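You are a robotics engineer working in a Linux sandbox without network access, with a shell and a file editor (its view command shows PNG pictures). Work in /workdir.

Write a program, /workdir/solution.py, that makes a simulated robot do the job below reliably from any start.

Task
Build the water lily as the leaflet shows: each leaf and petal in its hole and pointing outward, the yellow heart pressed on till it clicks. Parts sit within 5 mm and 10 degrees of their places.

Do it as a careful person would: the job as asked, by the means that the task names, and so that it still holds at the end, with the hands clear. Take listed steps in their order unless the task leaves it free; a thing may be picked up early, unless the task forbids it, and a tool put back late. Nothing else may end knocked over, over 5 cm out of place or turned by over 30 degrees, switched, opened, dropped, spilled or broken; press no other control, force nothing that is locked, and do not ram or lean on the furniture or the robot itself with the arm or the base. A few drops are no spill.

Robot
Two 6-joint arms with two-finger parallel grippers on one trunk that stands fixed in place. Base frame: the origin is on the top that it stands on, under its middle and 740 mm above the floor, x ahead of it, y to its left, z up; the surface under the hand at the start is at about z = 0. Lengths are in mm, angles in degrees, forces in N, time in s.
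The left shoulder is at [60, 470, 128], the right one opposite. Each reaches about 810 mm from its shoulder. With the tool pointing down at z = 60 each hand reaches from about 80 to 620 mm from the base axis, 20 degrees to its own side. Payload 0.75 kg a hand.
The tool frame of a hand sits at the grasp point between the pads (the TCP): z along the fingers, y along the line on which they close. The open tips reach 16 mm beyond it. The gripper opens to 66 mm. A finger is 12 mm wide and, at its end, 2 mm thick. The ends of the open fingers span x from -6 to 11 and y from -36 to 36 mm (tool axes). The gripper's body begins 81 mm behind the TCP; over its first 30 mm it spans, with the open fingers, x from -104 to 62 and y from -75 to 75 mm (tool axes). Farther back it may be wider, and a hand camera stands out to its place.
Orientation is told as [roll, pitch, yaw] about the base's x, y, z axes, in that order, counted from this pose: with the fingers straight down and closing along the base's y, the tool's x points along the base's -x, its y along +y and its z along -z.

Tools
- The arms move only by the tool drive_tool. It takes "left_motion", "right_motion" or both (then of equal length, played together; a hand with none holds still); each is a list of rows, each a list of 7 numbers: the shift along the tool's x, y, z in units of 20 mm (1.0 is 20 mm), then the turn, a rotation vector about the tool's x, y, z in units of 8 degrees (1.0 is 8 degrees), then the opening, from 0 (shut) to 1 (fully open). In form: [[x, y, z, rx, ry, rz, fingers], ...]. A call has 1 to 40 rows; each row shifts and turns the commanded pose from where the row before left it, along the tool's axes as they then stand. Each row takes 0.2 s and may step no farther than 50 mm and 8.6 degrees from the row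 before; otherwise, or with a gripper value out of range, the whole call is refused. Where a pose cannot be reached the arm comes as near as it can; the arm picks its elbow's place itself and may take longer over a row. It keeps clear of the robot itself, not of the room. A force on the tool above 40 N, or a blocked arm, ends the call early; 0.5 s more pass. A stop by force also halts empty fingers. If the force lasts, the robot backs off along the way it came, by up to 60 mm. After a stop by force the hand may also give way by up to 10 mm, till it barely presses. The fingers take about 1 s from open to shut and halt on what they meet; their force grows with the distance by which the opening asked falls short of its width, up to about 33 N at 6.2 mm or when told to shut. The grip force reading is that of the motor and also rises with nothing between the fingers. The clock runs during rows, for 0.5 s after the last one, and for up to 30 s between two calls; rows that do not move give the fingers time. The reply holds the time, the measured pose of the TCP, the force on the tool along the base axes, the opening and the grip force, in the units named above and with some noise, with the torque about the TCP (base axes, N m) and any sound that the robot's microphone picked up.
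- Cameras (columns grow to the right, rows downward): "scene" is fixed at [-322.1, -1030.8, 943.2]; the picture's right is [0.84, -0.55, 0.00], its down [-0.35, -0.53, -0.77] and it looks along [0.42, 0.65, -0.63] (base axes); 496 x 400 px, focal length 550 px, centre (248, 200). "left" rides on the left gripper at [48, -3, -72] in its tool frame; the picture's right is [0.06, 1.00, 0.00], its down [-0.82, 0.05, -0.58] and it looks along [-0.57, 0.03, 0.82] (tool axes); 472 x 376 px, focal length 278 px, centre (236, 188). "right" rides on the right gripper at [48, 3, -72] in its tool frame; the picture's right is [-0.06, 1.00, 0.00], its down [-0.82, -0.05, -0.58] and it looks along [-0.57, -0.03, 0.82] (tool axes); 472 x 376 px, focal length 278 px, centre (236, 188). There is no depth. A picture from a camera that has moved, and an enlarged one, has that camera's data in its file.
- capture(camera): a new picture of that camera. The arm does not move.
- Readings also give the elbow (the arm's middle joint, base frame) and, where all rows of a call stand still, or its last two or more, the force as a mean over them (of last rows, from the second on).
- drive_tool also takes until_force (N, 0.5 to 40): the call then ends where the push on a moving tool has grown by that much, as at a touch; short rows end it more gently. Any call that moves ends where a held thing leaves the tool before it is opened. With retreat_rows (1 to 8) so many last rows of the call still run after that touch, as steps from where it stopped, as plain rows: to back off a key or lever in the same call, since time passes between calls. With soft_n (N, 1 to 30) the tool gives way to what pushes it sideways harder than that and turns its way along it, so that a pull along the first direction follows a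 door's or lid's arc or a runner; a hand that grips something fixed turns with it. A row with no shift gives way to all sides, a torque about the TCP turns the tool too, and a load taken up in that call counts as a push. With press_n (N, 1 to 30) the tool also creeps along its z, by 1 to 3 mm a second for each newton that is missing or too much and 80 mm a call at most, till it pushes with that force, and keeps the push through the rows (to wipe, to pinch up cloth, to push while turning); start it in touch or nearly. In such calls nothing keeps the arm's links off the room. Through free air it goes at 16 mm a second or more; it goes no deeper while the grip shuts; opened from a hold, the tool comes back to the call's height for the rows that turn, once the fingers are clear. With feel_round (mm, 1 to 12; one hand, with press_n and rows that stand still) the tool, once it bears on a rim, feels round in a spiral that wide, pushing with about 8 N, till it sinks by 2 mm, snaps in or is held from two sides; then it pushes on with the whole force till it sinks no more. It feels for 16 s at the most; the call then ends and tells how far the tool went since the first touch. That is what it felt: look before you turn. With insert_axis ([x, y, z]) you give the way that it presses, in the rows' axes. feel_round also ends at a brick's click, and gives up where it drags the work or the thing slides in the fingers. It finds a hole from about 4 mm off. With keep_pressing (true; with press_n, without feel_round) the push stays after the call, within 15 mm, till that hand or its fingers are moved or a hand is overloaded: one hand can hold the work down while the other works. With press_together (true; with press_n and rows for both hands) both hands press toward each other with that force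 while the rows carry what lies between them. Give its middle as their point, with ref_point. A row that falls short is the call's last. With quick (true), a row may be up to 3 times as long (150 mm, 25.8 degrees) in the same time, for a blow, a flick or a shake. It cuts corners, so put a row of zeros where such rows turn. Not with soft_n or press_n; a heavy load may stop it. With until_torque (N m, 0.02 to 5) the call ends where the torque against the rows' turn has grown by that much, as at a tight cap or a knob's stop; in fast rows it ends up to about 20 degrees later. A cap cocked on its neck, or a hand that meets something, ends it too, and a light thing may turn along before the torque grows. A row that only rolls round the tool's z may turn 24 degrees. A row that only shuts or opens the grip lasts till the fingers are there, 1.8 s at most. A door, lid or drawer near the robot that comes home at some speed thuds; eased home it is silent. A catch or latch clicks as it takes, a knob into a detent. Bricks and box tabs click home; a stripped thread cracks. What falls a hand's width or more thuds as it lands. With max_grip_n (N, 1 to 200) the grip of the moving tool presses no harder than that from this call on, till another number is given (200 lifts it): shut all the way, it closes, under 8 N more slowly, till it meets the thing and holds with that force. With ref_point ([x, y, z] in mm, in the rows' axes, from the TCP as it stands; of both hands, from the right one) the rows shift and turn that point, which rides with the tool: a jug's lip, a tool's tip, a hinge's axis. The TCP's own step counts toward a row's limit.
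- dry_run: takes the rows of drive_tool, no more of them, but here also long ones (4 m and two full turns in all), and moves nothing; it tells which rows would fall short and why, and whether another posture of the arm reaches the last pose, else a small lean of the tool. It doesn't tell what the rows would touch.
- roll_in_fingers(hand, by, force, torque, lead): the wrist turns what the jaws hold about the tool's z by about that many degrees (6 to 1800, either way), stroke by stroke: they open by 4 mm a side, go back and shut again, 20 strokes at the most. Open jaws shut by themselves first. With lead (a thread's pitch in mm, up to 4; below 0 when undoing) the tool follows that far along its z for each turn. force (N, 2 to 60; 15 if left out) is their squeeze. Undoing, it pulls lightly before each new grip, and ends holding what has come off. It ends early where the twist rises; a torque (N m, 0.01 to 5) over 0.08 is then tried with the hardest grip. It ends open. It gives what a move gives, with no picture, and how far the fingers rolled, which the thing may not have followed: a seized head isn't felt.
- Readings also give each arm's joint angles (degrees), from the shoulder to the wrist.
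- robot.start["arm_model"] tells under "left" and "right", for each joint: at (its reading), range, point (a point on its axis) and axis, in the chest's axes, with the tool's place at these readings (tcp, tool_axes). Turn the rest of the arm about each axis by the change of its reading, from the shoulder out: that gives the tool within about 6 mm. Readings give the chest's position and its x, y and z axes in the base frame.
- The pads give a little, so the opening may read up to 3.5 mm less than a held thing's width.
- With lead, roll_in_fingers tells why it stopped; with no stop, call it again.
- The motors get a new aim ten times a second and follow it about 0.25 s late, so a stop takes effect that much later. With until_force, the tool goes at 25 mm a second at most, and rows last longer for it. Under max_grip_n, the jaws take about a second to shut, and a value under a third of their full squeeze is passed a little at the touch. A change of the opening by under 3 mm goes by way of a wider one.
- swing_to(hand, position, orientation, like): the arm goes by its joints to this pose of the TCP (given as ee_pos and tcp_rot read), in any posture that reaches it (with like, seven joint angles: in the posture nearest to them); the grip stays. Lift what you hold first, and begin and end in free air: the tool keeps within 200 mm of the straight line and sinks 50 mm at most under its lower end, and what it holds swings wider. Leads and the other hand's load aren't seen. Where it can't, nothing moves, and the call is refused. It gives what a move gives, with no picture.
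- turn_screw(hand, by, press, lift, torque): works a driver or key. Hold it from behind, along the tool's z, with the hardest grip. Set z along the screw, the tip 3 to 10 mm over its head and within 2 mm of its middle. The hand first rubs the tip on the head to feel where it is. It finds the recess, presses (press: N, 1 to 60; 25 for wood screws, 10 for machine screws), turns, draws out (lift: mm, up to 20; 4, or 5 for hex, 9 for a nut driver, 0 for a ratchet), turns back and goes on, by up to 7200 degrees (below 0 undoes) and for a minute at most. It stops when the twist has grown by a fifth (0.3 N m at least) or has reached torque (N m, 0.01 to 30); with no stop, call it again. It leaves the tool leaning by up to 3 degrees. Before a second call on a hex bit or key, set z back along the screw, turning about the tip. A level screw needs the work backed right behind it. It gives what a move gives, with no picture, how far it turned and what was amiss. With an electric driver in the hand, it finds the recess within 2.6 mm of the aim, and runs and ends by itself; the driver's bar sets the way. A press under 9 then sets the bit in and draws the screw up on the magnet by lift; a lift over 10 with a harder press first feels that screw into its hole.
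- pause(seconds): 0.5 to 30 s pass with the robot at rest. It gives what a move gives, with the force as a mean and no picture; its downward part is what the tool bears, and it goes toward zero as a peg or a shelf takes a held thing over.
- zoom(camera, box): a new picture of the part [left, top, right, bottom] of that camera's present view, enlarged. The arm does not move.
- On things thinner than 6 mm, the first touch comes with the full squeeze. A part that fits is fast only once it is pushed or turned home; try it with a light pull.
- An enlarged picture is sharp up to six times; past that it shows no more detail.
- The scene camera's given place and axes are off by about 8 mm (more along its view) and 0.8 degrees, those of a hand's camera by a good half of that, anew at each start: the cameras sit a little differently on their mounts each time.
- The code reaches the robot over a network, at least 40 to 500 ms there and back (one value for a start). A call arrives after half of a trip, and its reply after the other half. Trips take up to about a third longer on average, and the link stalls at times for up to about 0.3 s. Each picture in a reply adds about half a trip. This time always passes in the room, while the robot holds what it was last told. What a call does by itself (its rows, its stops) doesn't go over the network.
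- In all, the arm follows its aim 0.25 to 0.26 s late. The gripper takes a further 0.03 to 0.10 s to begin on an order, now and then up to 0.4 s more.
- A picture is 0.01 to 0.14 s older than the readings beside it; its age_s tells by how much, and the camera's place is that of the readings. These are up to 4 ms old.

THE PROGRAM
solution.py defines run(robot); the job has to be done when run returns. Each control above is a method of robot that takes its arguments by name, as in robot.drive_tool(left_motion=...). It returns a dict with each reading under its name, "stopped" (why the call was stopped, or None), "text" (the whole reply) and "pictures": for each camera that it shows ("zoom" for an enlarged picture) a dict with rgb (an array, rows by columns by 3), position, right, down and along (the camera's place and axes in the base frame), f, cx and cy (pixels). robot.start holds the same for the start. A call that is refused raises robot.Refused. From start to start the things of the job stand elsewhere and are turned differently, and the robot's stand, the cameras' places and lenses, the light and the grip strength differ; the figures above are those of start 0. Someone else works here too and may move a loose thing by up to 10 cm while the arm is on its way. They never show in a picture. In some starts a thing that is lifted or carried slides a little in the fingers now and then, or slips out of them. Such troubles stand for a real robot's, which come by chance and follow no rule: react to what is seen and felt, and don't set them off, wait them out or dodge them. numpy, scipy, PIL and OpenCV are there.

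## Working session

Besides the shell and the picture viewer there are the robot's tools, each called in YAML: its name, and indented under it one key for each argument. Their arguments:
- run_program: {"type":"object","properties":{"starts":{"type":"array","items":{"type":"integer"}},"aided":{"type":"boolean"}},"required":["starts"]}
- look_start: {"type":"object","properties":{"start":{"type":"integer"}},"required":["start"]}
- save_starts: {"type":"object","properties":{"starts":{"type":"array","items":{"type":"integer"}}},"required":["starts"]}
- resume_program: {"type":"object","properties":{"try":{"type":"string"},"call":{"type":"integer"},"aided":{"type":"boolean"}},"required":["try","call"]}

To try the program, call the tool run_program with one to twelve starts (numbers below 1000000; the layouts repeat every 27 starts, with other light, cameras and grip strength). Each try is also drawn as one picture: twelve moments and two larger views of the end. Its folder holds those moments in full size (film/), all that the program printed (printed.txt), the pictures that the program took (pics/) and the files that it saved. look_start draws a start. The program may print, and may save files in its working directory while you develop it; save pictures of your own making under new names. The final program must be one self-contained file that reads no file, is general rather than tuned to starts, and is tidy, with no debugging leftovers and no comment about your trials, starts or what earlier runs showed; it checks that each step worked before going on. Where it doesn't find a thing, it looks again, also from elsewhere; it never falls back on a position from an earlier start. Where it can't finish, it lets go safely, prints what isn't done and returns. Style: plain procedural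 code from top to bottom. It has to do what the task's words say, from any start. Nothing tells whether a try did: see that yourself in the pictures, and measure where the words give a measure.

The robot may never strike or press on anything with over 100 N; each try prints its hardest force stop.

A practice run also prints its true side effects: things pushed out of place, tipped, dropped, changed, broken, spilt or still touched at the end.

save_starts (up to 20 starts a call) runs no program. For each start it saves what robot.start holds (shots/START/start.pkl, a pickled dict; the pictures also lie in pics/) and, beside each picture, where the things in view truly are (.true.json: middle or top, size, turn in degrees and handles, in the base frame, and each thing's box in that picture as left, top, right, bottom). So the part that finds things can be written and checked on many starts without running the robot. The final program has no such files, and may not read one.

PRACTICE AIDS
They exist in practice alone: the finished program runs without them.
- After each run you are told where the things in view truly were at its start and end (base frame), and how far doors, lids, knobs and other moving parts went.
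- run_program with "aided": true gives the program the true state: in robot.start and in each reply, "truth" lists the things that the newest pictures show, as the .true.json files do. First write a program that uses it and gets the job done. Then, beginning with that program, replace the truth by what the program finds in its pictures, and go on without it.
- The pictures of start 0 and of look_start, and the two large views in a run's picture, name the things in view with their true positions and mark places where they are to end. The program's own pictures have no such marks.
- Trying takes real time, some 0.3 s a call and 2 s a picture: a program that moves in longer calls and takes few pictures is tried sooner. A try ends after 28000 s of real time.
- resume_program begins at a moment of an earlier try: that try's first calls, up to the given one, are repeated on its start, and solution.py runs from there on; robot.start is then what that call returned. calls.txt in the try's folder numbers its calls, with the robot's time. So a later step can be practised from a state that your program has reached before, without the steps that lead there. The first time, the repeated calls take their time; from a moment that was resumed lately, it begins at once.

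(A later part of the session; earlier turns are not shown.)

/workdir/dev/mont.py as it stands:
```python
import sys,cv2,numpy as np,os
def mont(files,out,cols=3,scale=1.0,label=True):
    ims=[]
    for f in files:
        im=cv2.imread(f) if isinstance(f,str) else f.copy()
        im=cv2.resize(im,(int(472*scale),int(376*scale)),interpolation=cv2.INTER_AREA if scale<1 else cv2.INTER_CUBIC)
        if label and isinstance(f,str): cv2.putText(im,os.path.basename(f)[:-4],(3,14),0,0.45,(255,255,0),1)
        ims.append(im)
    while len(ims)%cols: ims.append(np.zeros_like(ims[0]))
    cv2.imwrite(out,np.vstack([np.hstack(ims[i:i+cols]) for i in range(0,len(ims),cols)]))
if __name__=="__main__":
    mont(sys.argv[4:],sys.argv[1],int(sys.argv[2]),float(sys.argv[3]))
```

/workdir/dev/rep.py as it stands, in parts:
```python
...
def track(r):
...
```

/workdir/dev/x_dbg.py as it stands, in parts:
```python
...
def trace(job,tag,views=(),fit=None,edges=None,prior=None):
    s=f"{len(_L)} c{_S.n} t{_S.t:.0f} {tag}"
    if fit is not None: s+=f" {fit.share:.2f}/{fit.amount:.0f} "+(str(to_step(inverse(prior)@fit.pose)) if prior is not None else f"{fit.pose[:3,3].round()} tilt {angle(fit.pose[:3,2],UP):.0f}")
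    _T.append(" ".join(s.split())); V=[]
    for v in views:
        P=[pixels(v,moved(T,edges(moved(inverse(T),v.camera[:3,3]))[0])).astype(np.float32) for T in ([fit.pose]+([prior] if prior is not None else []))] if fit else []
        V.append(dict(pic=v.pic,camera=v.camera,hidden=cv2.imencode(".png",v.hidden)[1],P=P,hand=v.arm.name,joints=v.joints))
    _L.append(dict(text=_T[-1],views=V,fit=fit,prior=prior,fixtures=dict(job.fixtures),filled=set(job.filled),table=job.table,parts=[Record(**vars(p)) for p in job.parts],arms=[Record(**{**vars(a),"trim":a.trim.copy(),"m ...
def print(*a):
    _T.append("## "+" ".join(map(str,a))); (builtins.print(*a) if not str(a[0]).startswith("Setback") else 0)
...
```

```bash
cd /workdir; for s in 0 25 10 6 5 7 9 13 15 16; do echo "== $s picks $(grep -c PICK runs/013_start$s/trace.txt) lay $(grep -c 'lay down' runs/013_start$s/trace.txt)"; grep -E "Setback|note" runs/013_start$s/trace.txt | cut -c1-220; done; cat dev/x_dbg.py; cat dev/rep.py; cat dev/t4.py
```

```text
== 0 picks 21 lay 7
## Setback: the left arm stopped in row 17 (left hand): the arm was blocked (upper arm on something outside); the commanded pose is now the measured one.
   c692 note: ['snap']
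== 25 picks 19 lay 5
## Setback: there was no large petal to pick up.
   c725 note: ['snap']
== 10 picks 24 lay 9
## Setback: the left arm stopped in row 15 (left hand): the force on the tool passed its limit at 40 N (the readings are from after the stop); the commanded pose is now the measured one.
## Setback: a large petal is not seen where it was.
   c758 note: ['snap']
== 6 picks 19 lay 5
   c646 note: ['snap']
== 5 picks 15 lay 1
## Setback: there was no large petal to pick up.
   c602 note: ['snap']
== 7 picks 16 lay 1
## Setback: a large petal is not seen where it was.
   c564 note: ['snap']
== 9 picks 21 lay 7
   c657 note: ['snap']
== 13 picks 20 lay 4
   c143 note: ['thud']
## Setback: the right arm stopped in row 11 (right hand): the held thing left the tool; the commanded pose is now the measured one.
## Setback: the right arm stopped in row 8 (right hand): the held thing left the tool; the commanded pose is now the measured one.
   c653 note: ['snap']
== 15 picks 20 lay 5
## Setback: the fingers did not get round a small petal.
   c632 note: ['snap']
== 16 picks 18 lay 4
   c621 note: ['snap']
import pickle,time,builtins,traceback
_L=[]; _T=[]; _S=Record(t=0,n=0,t0=time.time(),c0=time.process_time(),calls=[])
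np.set_printoptions(precision=1,suppress=True,linewidth=200)
def trace(job,tag,views=(),fit=None,edges=None,prior=None):
    s=f"{len(_L)} c{_S.n} t{_S.t:.0f} {tag}"
    if fit is not None: s+=f" {fit.share:.2f}/{fit.amount:.0f} "+(str(to_step(inverse(prior)@fit.pose)) if prior is not None else f"{fit.pose[:3,3].round()} tilt {angle(fit.pose[:3,2],UP):.0f}")
    _T.append(" ".join(s.split())); V=[]
    for v in views:
        P=[pixels(v,moved(T,edges(moved(inverse(T),v.camera[:3,3]))[0])).astype(np.float32) for T in ([fit.pose]+([prior] if prior is not None else []))] if fit else []
        V.append(dict(pic=v.pic,camera=v.camera,hidden=cv2.imencode(".png",v.hidden)[1],P=P,hand=v.arm.name,joints=v.joints))
    _L.append(dict(text=_T[-1],views=V,fit=fit,prior=prior,fixtures=dict(job.fixtures),filled=set(job.filled),table=job.table,parts=[Record(**vars(p)) for p in job.parts],arms=[Record(**{**vars(a),"trim":a.trim.copy(),"mishaps":list(a.mishaps),"held":a.held and Record(**vars(a.held))}) for a in job.arms],misfit=job.misfit))
def print(*a):
    _T.append("## "+" ".join(map(str,a))); (builtins.print(*a) if not str(a[0]).startswith("Setback") else 0)
_hv=hand_view
def hand_view(arm,picture):
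    v=_hv(arm,picture); v.pic=dict(picture,rgb=cv2.imencode(".png",picture["rgb"])[1]); return v
_sv=survey
def survey(job,*a,**k):
    V=_sv(job,*a,**k); trace(job,f"survey {len(V)}",V); return V
class _Spy:
    def __init__(s,r): s.r=r; s.start=r.start; s.Refused=r.Refused
    def __getattr__(s,n):
        def f(**k):
            o=getattr(s.r,n)(**k); _S.n+=1; _S.t=o.get("time_s",_S.t); _S.calls.append((n,k,{a:b for a,b in o.items() if a not in("pictures","truth")}))
            ex=[str(b)[:90] for a,b in o.items() if a=="heard" or "out of reach" in a]
            if ex: _T.append(f"   c{_S.n} note: {ex}")
            return o
        return f
_run=run
def run(robot):
    try: _run(_Spy(robot))
    except Exception: _T.append(traceback.format_exc()); raise
    finally:
        _T.append(f"real {time.time()-_S.t0:.0f} cpu {time.process_time()-_S.c0:.0f} sim {_S.t:.0f} calls {_S.n}")
        open("trace.txt","w").write("\n".join(_T)+"\n"); pickle.dump(_S.calls,open("replies.pkl","wb"))
        for i in range(0,len(_L),40): pickle.dump(_L[i:i+40],open(f"log{i//40:02d}.pkl","wb"))
from common import *
def replies(r): return pickle.load(open(glob.glob(f'/workdir/runs/{r}')[0]+'/replies.pkl','rb'))
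def logs(r): return [l for f in sorted(glob.glob(f'/workdir/runs/{r}/log*.pkl')) for l in pickle.load(open(f,'rb'))]
def log(r,i): return pickle.load(open(f'/workdir/runs/{r}/log{i//40:02d}.pkl','rb'))[i%40]
def job_of(l):
    job=Record(arms=l['arms'],fixtures=l['fixtures'],filled=l['filled'],table=l['table'],parts=l['parts'],effort=0,blanks=[],clicked=False,lost=[],marks={},sightings=[],misfit=0)
    for a in job.arms:
        if a.held: a.held=min(job.parts,key=lambda p:abs(p.pose-a.held.pose).sum())
    return job
def views_of(l,hid=True):
    out=[]
    for d in l['views']:
        v=make_view(dec(d['pic']),d['camera']); v.arm=l['arms'][d['hand']=='right']; v.joints=d['joints']; v.P=d['P']
        if hid: v.hidden=cv2.imdecode(d['hidden'],0)
        else: hide_fingers(v,tool_pose(v.arm,v.joints),v.arm.opening)
        out.append(v)
    return out
def overlay(l):
    ims=[]
    for v in views_of(l):
        im=draw(v,[])
        for P,c in list(zip(v.P,[(255,0,0),(0,0,255)]))[::-1]:
            for u in P: cv2.circle(im,(int(round(u[0])),int(round(u[1]))),1,c,-1)
        cv2.putText(im,l['text'][:55],(3,14),0,0.45,(255,255,0),1); ims.append(im)
    return ims
def track(r):
    R=replies(r); C={}; out=[]
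    for i,(n,k,o) in enumerate(R):
        if n=='swing_to': C[k['hand']]=pose(turn('xyz',k['orientation'])@DOWN,k['position'])
        if n=='drive_tool':
            h=[h for h in SH if h+'_motion' in k][0]; Q=[]
            for row in k[h+'_motion']: C[h]=C[h]@from_step(np.array(row[:6])*ROW_UNITS); Q.append(solve_joints(SH[h],C[h]))
            q=solve_joints(SH[h],rpose(o,h)); out.append((i+1,h,np.array(Q),q,o,np.array(k[h+'_motion'])))
            if o['stopped'] or any('out of reach' in a for a in o): C[h]=links(SH[h],q-sag_and_friction(q)[0])[-1]
    return out
if __name__=="__main__":
    ims=[]
    for a in sys.argv[1:]:
        if '_' in a: L=logs(a)
        else: ims+=overlay(L[int(a)])
    mont(ims,'/workdir/tmp/m.png',min(len(ims),3 if len(ims)<10 else 4),1 if len(ims)<10 else .7)
from rep import *
np.set_printoptions(precision=1,suppress=True,linewidth=200)
def show(r,i):
    l=log(r,i); job=job_of(l); w=l['text'].split(); kind=w[4] if w[4] in('leaf','heart') else w[4]+' petal'
    for a in job.arms: a.mishaps=[]
    t0=time.time(); p=plan_pick(job,[x for x in job.parts if x.kind==kind])
    if np.isinf(p.cost): return print(r,i,'none')
    pc=reach_costs(job,p.arm,p.part,p.part.pose[None],p.grasp[None])[0,0]
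    s=f"{r[9:]} {i} {kind[:3]} {p.arm.name[0]} {p.part.pose[:2,3].round()} up{p.part.pose[2,:3]} cost {p.cost:.1f} pick {pc:.1f} {'xyz'[abs(p.grasp[:3,1]).argmax()]} lean {angle((p.part.pose@p.grasp)[:3,2],-UP):.0f}"
    if hasattr(p,'pose'): s+=f" -> {p.pose[:3,3].round()} up{p.pose[2,:3]} lean {angle((p.pose@p.grasp)[:3,2],-UP):.0f} tips {[round(angle(p.pose[2,:3],turn('x',t)@UP)) for t in RESTING_TILTS[kind]]} drop {moved(p.pose,part_points(kind))[:,2].min():.0f}"
    print(s,f'{time.time()-t0:.0f}s',flush=True)
if __name__=="__main__":
  C=[(0,76),(0,85),(0,112),(0,121),(11,74),(11,100),(10,173),(6,79),(6,64),(8,261),(8,272),(3,304),(3,313),(14,297),(14,333),(14,344),(14,353),(19,185),(19,241),(0,306),(0,448),(12,323)]
  for s,i in C[int(sys.argv[1])::2]: show(f'012_start{s}',i)
```

```bash
cd /workdir/dev; python rep.py 013_start4 166 167 013_start21 233 234 237 238 244 245 246; sed -n '/^232 /,/^252 /p' ../runs/013_start21/trace.txt | cut -c1-180;  sed -n '/^165 /,/^168 /p' ../runs/013_start4/trace.txt | cut -c1-180
```

```text
232 c481 t1066 PICK small petal left [296. 44. 15.] tilt 146 cost 52.3 lean 176 x
233 c484 t1080 check part 0.62/70 [ 0.3 0.8 -0.4 -0.1 -0.5 -0.1]
234 c486 t1083 check part 0.64/70 [-0.2 0.2 0.2 0.4 0.6 0.4]
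235 c495 t1096 grasp miss [-8.1 2.4 14.1 -1.4 0.4 -0.5]
## Setback: the fingers did not get round a small petal.
236 c499 t1102 PICK small petal left [295. 44. 16.] tilt 146 cost 56.4 lean 174 x
237 c502 t1117 check part 0.64/62 [ 0. -0.5 -0.7 0.1 0.2 1.1]
238 c504 t1120 check part 0.25/63 [ 0.1 -0.1 0.1 0.1 -0.2 -0.3]
## Setback: a small petal is not seen where it was.
239 c510 t1130 inspect small petal 0.65/66 [297. 44. 11.] tilt 140
240 c512 t1134 inspect small petal 0.44/116 [297. 44. -4.] tilt 125
241 c512 t1134 taken as small petal 0.44/116 [297. 44. -4.] tilt 125
242 c517 t1155 survey 2
243 c520 t1163 inspect small petal 0.05/44 [ 94. 326. 22.] tilt 87
244 c522 t1168 inspect small petal 0.67/63 [297. 43. 5.] tilt 129
245 c524 t1172 inspect small petal 0.64/123 [295. 44. 16.] tilt 146
246 c524 t1172 taken as small petal 0.64/123 [295. 44. 16.] tilt 146
247 c524 t1172 PICK small petal left [295. 44. 16.] tilt 146 cost 62.4 lean 169 x
248 c527 t1184 check part 0.62/73 [ 0.1 -0.2 0.5 0.2 0.6 0.7]
249 c529 t1187 check part 0.55/73 [-0.3 0.3 -0.3 -0.3 0.2 0.3]
250 c538 t1200 grasp miss [-0.6 1.7 17.7 -1.6 1.2 0. ]
## Setback: the fingers did not get round a small petal.
251 c542 t1206 PICK small petal right [295. 44. 16.] tilt 146 cost 65.9 lean 164 x
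252 c546 t1225 check part 0.46/62 [ 1.8 -1.2 -0.1 -0.4 0.3 1.3]
165 c367 t827 PICK large petal left [ 88. 342. 12.] tilt 39 cost 112.0 lean 90 z
166 c370 t836 check part 0.95/75 [ 0.1 0.1 -0.9 0.1 0. 0. ]
167 c372 t842 check part 0.75/63 [-0. 0.5 0. 0.1 -0.5 0.4]
   c374 note: ["row 2 (row 2: the arm would meet the robot's body; short by 4.0 mm and 0.0 degrees)"]
## Setback: the left arm fell short.
168 c378 t851 PICK large petal left [ 88. 342. 11.] tilt 39 cost 812.1 lean 8 x
```

View /workdir/tmp/m.png

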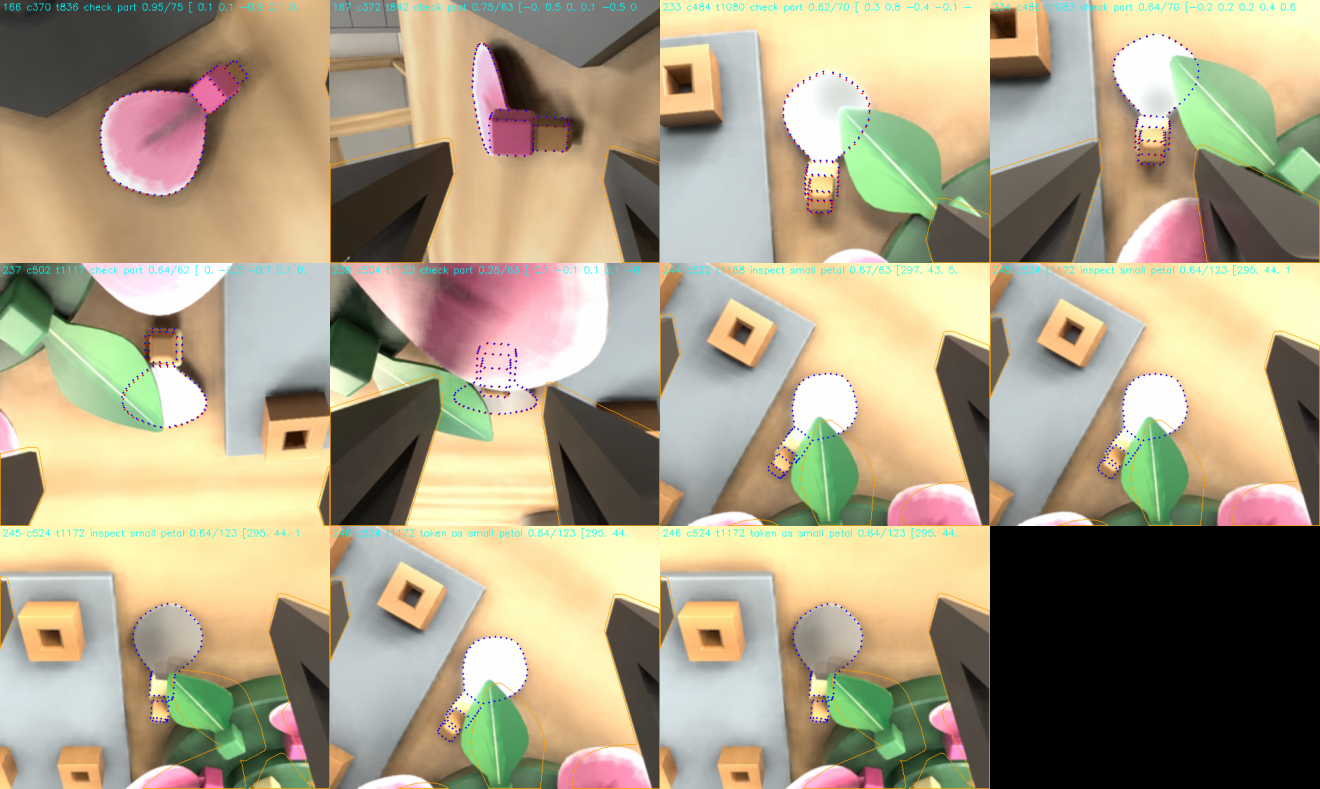

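```bash
cd /workdir/runs; for s in 0 10 13 15 7; do echo "== $s"; grep -B4 -A2 -E "Setback|thud" 013_start$s/trace.txt | cut -c1-150; done
```

```text
== 0
## Setback: the left arm stopped in row 17 (left hand): the arm was blocked (upper arm on something outside); the commanded pose is now the measured o
0 c53 t133 survey 16
1 c55 t135 sight pad 0.92/289 [ 362. -116. 4.] tilt 3
== 10
62 c166 t450 peg at [ 0. -0.1 11.1]
63 c167 t453 peg at [ 1.5 -0.7 8.3]
64 c168 t456 peg at [ 2.6 -1. 5.9]
65 c169 t459 peg at [ 4.2 -0.7 3.8]
## Setback: the left arm stopped in row 15 (left hand): the force on the tool passed its limit at 40 N (the readings are from after the stop); the com
66 c176 t470 check hold slid 0.90/35 [ 0. -0.9 -1.4 -3. 0.2 -0.3]
67 c176 t470 deliver seat 2 cost 8.7 lay down 7.4 [190. 637. 14.] up [ 0. -0.3 0.9]
--
166 c362 t876 pad after 0.89/207 [0.5 0.5 0.1 0.2 0. 0.2]
167 c362 t876 seated 5 0.89/64 [-0. -0. 0.2 -0.2 0.1 0.1]
168 c362 t876 PICK large petal left [440. 391. 20.] tilt 47 cost 1.9 lean 12 x
169 c365 t887 check part 0.01/75 [ 1. 1. 1. 0. 0. -0.2]
## Setback: a large petal is not seen where it was.
170 c369 t892 inspect large petal 0.51/52 [492. 358. 13.] tilt 84
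171 c371 t897 inspect large petal 0.39/140 [492. 357. 9.] tilt 81
== 13
46 c136 t385 check part 0.93/65 [ 0. 0.1 0. 0.1 -0. -0. ]
47 c138 t389 grasp miss [-0.3 -0.1 0.6 -0.1 -0.2 0.2]
48 c142 t395 check hold 0.83/28 [ 0.1 -0. 0.2 -0.2 0. -0.2]
49 c142 t395 deliver seat 1 cost 0.1
   c143 note: ['thud']
## Setback: the right arm stopped in row 11 (right hand): the held thing left the tool; the commanded pose is now the measured one.
50 c148 t404 inspect leaf 0.46/41 [ 458. -271. 25.] tilt 94
51 c150 t408 inspect leaf 0.42/89 [ 459. -239. -2.] tilt 91
--
56 c160 t428 PICK leaf right [ 80. -210. 14.] tilt 20 cost 0.4 lean 4 x
57 c164 t442 check part 0.94/66 [ 0. 0.4 -0.1 0.1 -0.3 0.1]
58 c166 t444 check part 0.93/65 [ 0.1 -0.2 -0. -0.2 0.1 -0. ]
59 c169 t449 grasp miss [ 0.1 0.5 -0.8 0.1 0.1 -0.3]
## Setback: the right arm stopped in row 8 (right hand): the held thing left the tool; the commanded pose is now the measured one.
60 c177 t461 inspect leaf 0.94/64 [ 77. -181. 13.] tilt 19
61 c179 t465 inspect leaf 0.90/144 [ 77. -181. 13.] tilt 20
== 15
221 c459 t1085 PICK small petal right [ 349. -129. 20.] tilt 45 cost 9.2 lean 16 x
222 c462 t1092 check part 0.93/65 [-0.5 0.7 0.1 0.5 -0.1 -0.1]
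223 c464 t1095 check part 0.93/65 [ 0.1 -0.3 -0.2 -0.2 0. -0.1]
224 c473 t1108 grasp miss [ 2.1 -2.1 2.3 0.3 0.1 -0.1]
## Setback: the fingers did not get round a small petal.
225 c477 t1114 PICK small petal right [410. 6. 9.] tilt 60 cost 10.2 lean 66 x
226 c481 t1128 check part 0.94/67 [ 0.6 0. 0.4 -0.2 0.1 -0.1]
== 7
154 c331 t780 seated 7 0.93/59 [-0.2 0.1 -0. -0.5 -0.2 -0. ]
155 c331 t780 PICK large petal left [247. 451. 13.] tilt 39 cost 7.5 lean 27 x
156 c334 t790 check part 0.94/75 [ 0. 0.8 -0.3 -0.6 0.3 0.3]
157 c336 t795 check part 0.01/40 [ 0.3 0. 0. 0. 0.1 -0.2]
## Setback: a large petal is not seen where it was.
158 c342 t806 inspect large petal 0.20/59 [197. 493. 36.] tilt 94
159 c344 t810 survey 1
```

```bash
cd /workdir/runs; for s in 25 5; do echo "== $s"; grep -B12 -A2 -E "Setback|thud" 013_start$s/trace.txt | cut -c1-150; done; cat ../dev/common.py; cat ../dev/ed.py; cat ../dev/fake.py | head -60
```

```text
== 25
169 c380 t946 peg at [ 0.9 -0.2 12.5]
170 c381 t949 peg ends [ 0.6 -0.7 0.5] aim -1 False
171 c386 t959 pad after 0.87/195 [-0.8 0.3 0.2 -0. 0.1 0.3]
172 c386 t959 seated 5 0.94/64 [ 0.1 -0.1 0.5 -0. 0.1 -0. ]
173 c388 t962 sight pad 0.88/207 [389. 5. -0.] tilt 0
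174 c422 t1066 survey 16
175 c425 t1075 sight petal board 0.93/165 [346. 270. 0.] tilt 0
176 c428 t1085 sight leaf board 0.97/228 [ 342. -300. -0.] tilt 0
177 c430 t1091 inspect large petal 0.27/43 [ 612. -559. 11.] tilt 97
178 c432 t1099 inspect large petal 0.81/76 [119. 42. 15.] tilt 166
179 c434 t1103 inspect large petal 0.73/165 [119. 42. 17.] tilt 166
180 c434 t1103 taken as large petal 0.73/165 [119. 42. 17.] tilt 166
## Setback: there was no large petal to pick up.
181 c436 t1111 PICK large petal left [119. 42. 17.] tilt 166 cost 28.9 lean 137 x
182 c441 t1132 check part 0.79/76 [ 1. 0.3 1.4 -0.6 0.2 -0.1]
== 5
158 c340 t847 check pad 0.93/64 [ 0.3 0. 0.1 0. 0. -0. ]
159 c341 t849 peg at [ 0.1 -0.5 15.4]
160 c342 t851 peg at [-0.3 0.4 8.4]
161 c343 t854 peg ends [ 0.3 -0.6 1.1] aim -1 False
162 c348 t863 pad after 0.89/200 [ 1. -0.6 0.1 0. 0. -0.5]
163 c348 t863 seated 6 0.95/64 [ 0.1 -0.1 0.6 0.1 0.1 0. ]
164 c350 t866 sight pad 0.88/210 [238. 0. -0.] tilt 0
165 c384 t969 survey 16
166 c387 t979 sight petal board 0.95/152 [342. 276. -1.] tilt 0
167 c390 t989 sight leaf board 0.97/241 [ 344. -293. -0.] tilt 0
168 c392 t995 inspect large petal 0.95/72 [309. 114. 12.] tilt 38
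169 c394 t998 inspect large petal 0.89/157 [309. 114. 12.] tilt 39
## Setback: there was no large petal to pick up.
170 c396 t1002 PICK large petal right [309. 114. 12.] tilt 39 cost 1.7 lean 2 x
171 c399 t1006 check part 0.95/74 [-0.1 0.2 -0.4 0.3 -0.2 -0.1]
import os
os.environ["OMP_NUM_THREADS"]=os.environ["OPENBLAS_NUM_THREADS"]="1"
import glob,pickle,sys,time,json
for _f in sorted(glob.glob('/workdir/src/[a-y]_*.py')): exec(compile(open(_f).read(),_f,'exec'))
from mont import mont
np.set_printoptions(precision=2,suppress=True,linewidth=200)
def cam_of(p):
    u,_,v=np.linalg.svd(np.array([p["right"],p["down"],p["along"]],float).T); return pose(u@v,p["position"])
def draw(view,items,scale=1):
    im=cv2.resize(np.clip(view.rgb[...,::-1],0,255).astype(np.uint8),None,fx=scale,fy=scale)
    cs,_=cv2.findContours(cv2.resize(view.hidden,None,fx=scale,fy=scale),cv2.RETR_LIST,cv2.CHAIN_APPROX_SIMPLE); cv2.drawContours(im,cs,-1,(0,160,255),1)
    for (T,e),col in zip(items,[(255,0,0),(0,0,255),(255,255,0)]*20):
        P=e(moved(inverse(T),view.camera[:3,3]))[0] if callable(e) else e
        for u in (pixels(view,moved(T,P))+.5)*scale-.5: cv2.circle(im,(int(round(u[0])),int(round(u[1]))),1,col,-1)
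    return im
SH={"left":np.array([60.,470,128]),"right":np.array([60.,-470,128])}
def qof(r,h): return np.delete(r[h+"_joint angles"],2)*([-1,1,1,-1,1,-1] if h=="left" else 1)
def rpose(r,h): return pose(turn("xyz",r[h+"_tcp_rot"])@DOWN,r[h+"_ee_pos"])
def mountfit(p,r,h):
    v=make_view(p,np.eye(4)); X=inverse(rpose(r,h))@cam_of(p); best=None; e=finger_edges(r[h+"_opening"])
    for dz in range(-12,13,4):
        T=shift(0,0,dz)@inverse(X); P,D,w=only(e,e[0][:,2]>-5)
        sc,sh=slide_over(v,moved(T,P)[None],(D@T[:3,:3].T)[None],w[None],1,14)
        f=fit_edges([v],shift(*sh[0])@T,lambda _:e,(3,3,2,2,1,1,.5),inverse(X),(5,5,5,.3,.3,.3))
        if best is None or f.share>best.share: best=f
    return inverse(best.pose)

def dec(p): return dict(p,rgb=cv2.imdecode(p['rgb'],1))
import glob,re
def _files(): return sorted(glob.glob('/workdir/src/*.py'))
def sub(a,b):
    hits=[f for f in _files() if a in open(f).read()]; assert len(hits)==1,(a,hits)
    t=open(hits[0]).read(); assert t.count(a)==1,(a,t.count(a)); open(hits[0],'w').write(t.replace(a,b))
def _span(name):
    for f in _files():
        t=open(f).read(); m=re.search(r'^(@lru_cache\n)?def %s\(.*?(?=\n\n\n|\s*\Z)'%name,t,re.S|re.M)
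        if m: return f,t,m
    raise KeyError(name)
def put(name,new):
    f,t,m=_span(name); open(f,'w').write(re.sub(r'\n{4,}','\n\n\n',t[:m.start()]+new.strip('\n')+t[m.end():]))
def after(name,new):
    f,t,m=_span(name); open(f,'w').write(t[:m.end()]+'\n\n\n'+new.strip('\n')+t[m.end():])
if __name__=="__main__":
    import sys
    for n in sys.argv[1:]: print(_span(n)[2].group(0)+'\n')
from common import *
class Fake:
    class Refused(Exception): pass
    def __init__(s,n):
        s.start=pickle.load(open(f'/workdir/shots/{n}/start.pkl','rb')); from layouts import truth; s.start['truth']=truth(n); s.T={h:rpose(s.start,h) for h in SH}; s.t=0
    def r(s):
        o=dict(stopped=None,text='',truth=s.start['truth'])
        for h in SH: o|={h+'_ee_pos':s.T[h][:3,3],h+'_tcp_rot':Rotation.from_matrix(s.T[h][:3,:3]@DOWN).as_euler('xyz',degrees=True),h+'_opening':66}
        return o
    def swing_to(s,hand,position,orientation,like=None): s.T[hand]=pose(turn('xyz',orientation)@DOWN,position); return s.r()
    def drive_tool(s,**k):
        for h in SH:
            for row in k.get(h+'_motion',[]):
                st=np.array(row[:6])*ROW_UNITS; assert length(st[:3])<50 and length(st[3:])<8.6,st; s.T[h]=s.T[h]@from_step(st); s.t+=.2
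        return s.r()
    def capture(s,camera): print(camera,round(s.t),s.T[camera][:3,3],solve_joints(SH[camera],s.T[camera]).round()); return dict(pictures={camera:s.start['pictures'][camera]},truth=s.start['truth'])
    def zoom(s,camera,box): return dict(pictures={'zoom':s.capture(camera)['pictures'][camera]},truth=s.start['truth'])
if __name__=="__main__":
    os.chdir('/workdir/tmp'); g={}; exec(compile(open('../solution.py').read(),'../solution.py','exec'),g); g['run'](Fake(int(sys.argv[1])))
```

```bash
cd /workdir/dev; cat > t5.py <<'E'
from rep import *
np.set_printoptions(precision=1,suppress=True,linewidth=200)
T=track('013_start0')
for j,(i,h,Q,q,o,rows) in enumerate(T):
    if o['stopped']:
        for (i,h,Q,q,o,rows) in T[j-1:j+2]:
            print(i,h,Q[0],Q[-1],q,o[h+'_ee_pos'],o[h+'_elbow'],o[h+'_wrist_force'],o['stopped'])
        print(T[j][2][10:20])
sed=os.popen("sed -n '/^50 /,/^70 /p' ../runs/013_start10/trace.txt | cut -c1-140").read(); print(sed)
T=track('013_start10')
for (i,h,Q,q,o,rows) in T:
    if 165<=i<=172: print(i,h,q,o[h+'_ee_pos'],o[h+'_wrist_force'],o['stopped'])
E
python t5.py; python rep.py 013_start10 58 59 60 61 66
```

```text
16 left [-79.1  17.5  64.7  34.5  87.6 106.3] [-141.2  -25.   114.3   32.7  102.4   76.4] [-140.7  -24.3  114.2   32.3  102.5   76.7] [-19.4, 270.2, 261.7] [114.3, 514.3, 426.0] [0.0, -1.0, 1.1] None
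18 left [-138.4  -25.3  114.2   31.9  102.2   75.4] [  0.  -50.1 124.3  -0.   84.8   0. ] [-88.9 -33.2 118.3  19.4  95.6  46. ] [129.5, 290.1, 248.7] [60.8, 588.1, 410.7] [-0.3, -0.7, -0.1] stopped in row 17 (left hand): the arm was blocked (upper arm on something outside); the commanded pose is now the measured one
21 left [-85.4 -30.2 114.5  20.7  96.   48.9] [-47.6   4.3  84.1  34.2  99.6  78.8] [-47.8   4.7  84.8  33.8  99.8  78.6] [377.3, 283.5, 261.0] [117.2, 408.4, 422.3] [-3.0, 1.9, -2.3] None
[[-99.3 -32.4 117.2  22.8  97.3  54. ]
 [-95.4 -33.1 117.5  22.   96.8  51.9]
 [-91.5 -33.8 117.8  21.1  96.4  49.8]
 [-87.7 -34.4 118.1  20.2  95.9  47.7]
 [-83.8 -35.1 118.4  19.3  95.4  45.6]
 [-80.  -35.8 118.7  18.4  94.9  43.5]
 [-76.2 -36.5 119.   17.5  94.4  41.4]
 [-72.3 -37.2 119.3  16.6  93.9  39.3]
 [-68.5 -37.9 119.6  15.7  93.4  37.2]
 [-64.7 -38.6 119.9  14.9  92.9  35.1]]
50 c145 t416 check hold 0.75/41 [ 0. 0.3 0.1 -0.2 0.1 -0.3]
51 c145 t416 deliver seat 0 cost 0.8
52 c147 t420 check hold slid 0.84/34 [ -0.1 0.4 5. -10.2 -0.3 -0.2]
53 c147 t420 check pad 0.93/82 [ 0.2 -0.3 0.2 0. 0.1 0.1]
54 c149 t424 check hold 0.83/35 [-0. -0. -0.1 0.6 -0. -0. ]
55 c149 t424 check pad 0.93/61 [ 0. -0.2 0.3 0.1 0. -0.2]
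56 c154 t432 peg at [ 0.4 0.1 17. ]
57 c155 t434 peg at [ 0.7 -0.2 16.8]
58 c156 t437 peg ends [ 1.3 -1.3 16.4] aim -1 False
59 c158 t438 check hold 0.74/38 [-0.1 0.1 0. 0.6 -0. -0. ]
60 c158 t438 check pad 0.93/59 [-0. -0.4 0.3 -0. 0. -0.1]
61 c165 t448 peg at [-0.7 -0.1 14.9]
62 c166 t450 peg at [ 0. -0.1 11.1]
63 c167 t453 peg at [ 1.5 -0.7 8.3]
64 c168 t456 peg at [ 2.6 -1. 5.9]
65 c169 t459 peg at [ 4.2 -0.7 3.8]
## Setback: the left arm stopped in row 15 (left hand): the force on the tool passed its limit at 40 N (the readings are from after the stop
66 c176 t470 check hold slid 0.90/35 [ 0. -0.9 -1.4 -3. 0.2 -0.3]
67 c176 t470 deliver seat 2 cost 8.7 lay down 7.4 [190. 637. 14.] up [ 0. -0.3 0.9]
68 c183 t490 inspect leaf 0.90/64 [190. 638. 13.] tilt 20
69 c185 t494 inspect leaf 0.87/138 [190. 638. 14.] tilt 20
70 c185 t494 PICK leaf left [190. 638. 14.] tilt 20 cost 0.4 lean 4 x

165 left [-42.4  22.5  95.   10.4  68.4  70.3] [390.7, 213.6, 48.1] [-1.4, -0.7, -0.4] None
166 left [-42.3  22.5  95.7  10.6  67.   70.1] [391.3, 213.9, 44.3] [-1.8, -0.3, 2.9] None
167 left [-42.3  22.6  96.2  10.9  65.8  69.6] [392.5, 213.6, 41.4] [-3.9, 3.4, 12.0] None
168 left [-42.4  22.8  96.4  11.2  65.2  69.5] [393.5, 213.4, 39.0] [-6.1, 5.2, 15.3] None
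169 left [-42.3  22.8  96.9  11.5  64.2  68.8] [394.9, 214.0, 36.8] [-6.7, 6.0, 23.7] None
170 left [-42.3  22.6  97.3  11.8  63.3  68.5] [395.7, 214.0, 35.9] [-0.1, 0.3, 3.6] stopped in row 15 (left hand): the force on the tool passed its limit at 40 N (the readings are from after the stop); the commanded pose is now the measured one
171 left [-42.3  20.1  95.3  11.3  67.1  69.6] [397.2, 212.0, 64.6] [1.2, -1.0, -0.3] None
172 left [-42.3  13.8  95.3  11.5  66.7  69.7] [401.7, 208.3, 111.2] [1.8, -0.9, -1.3] None
```

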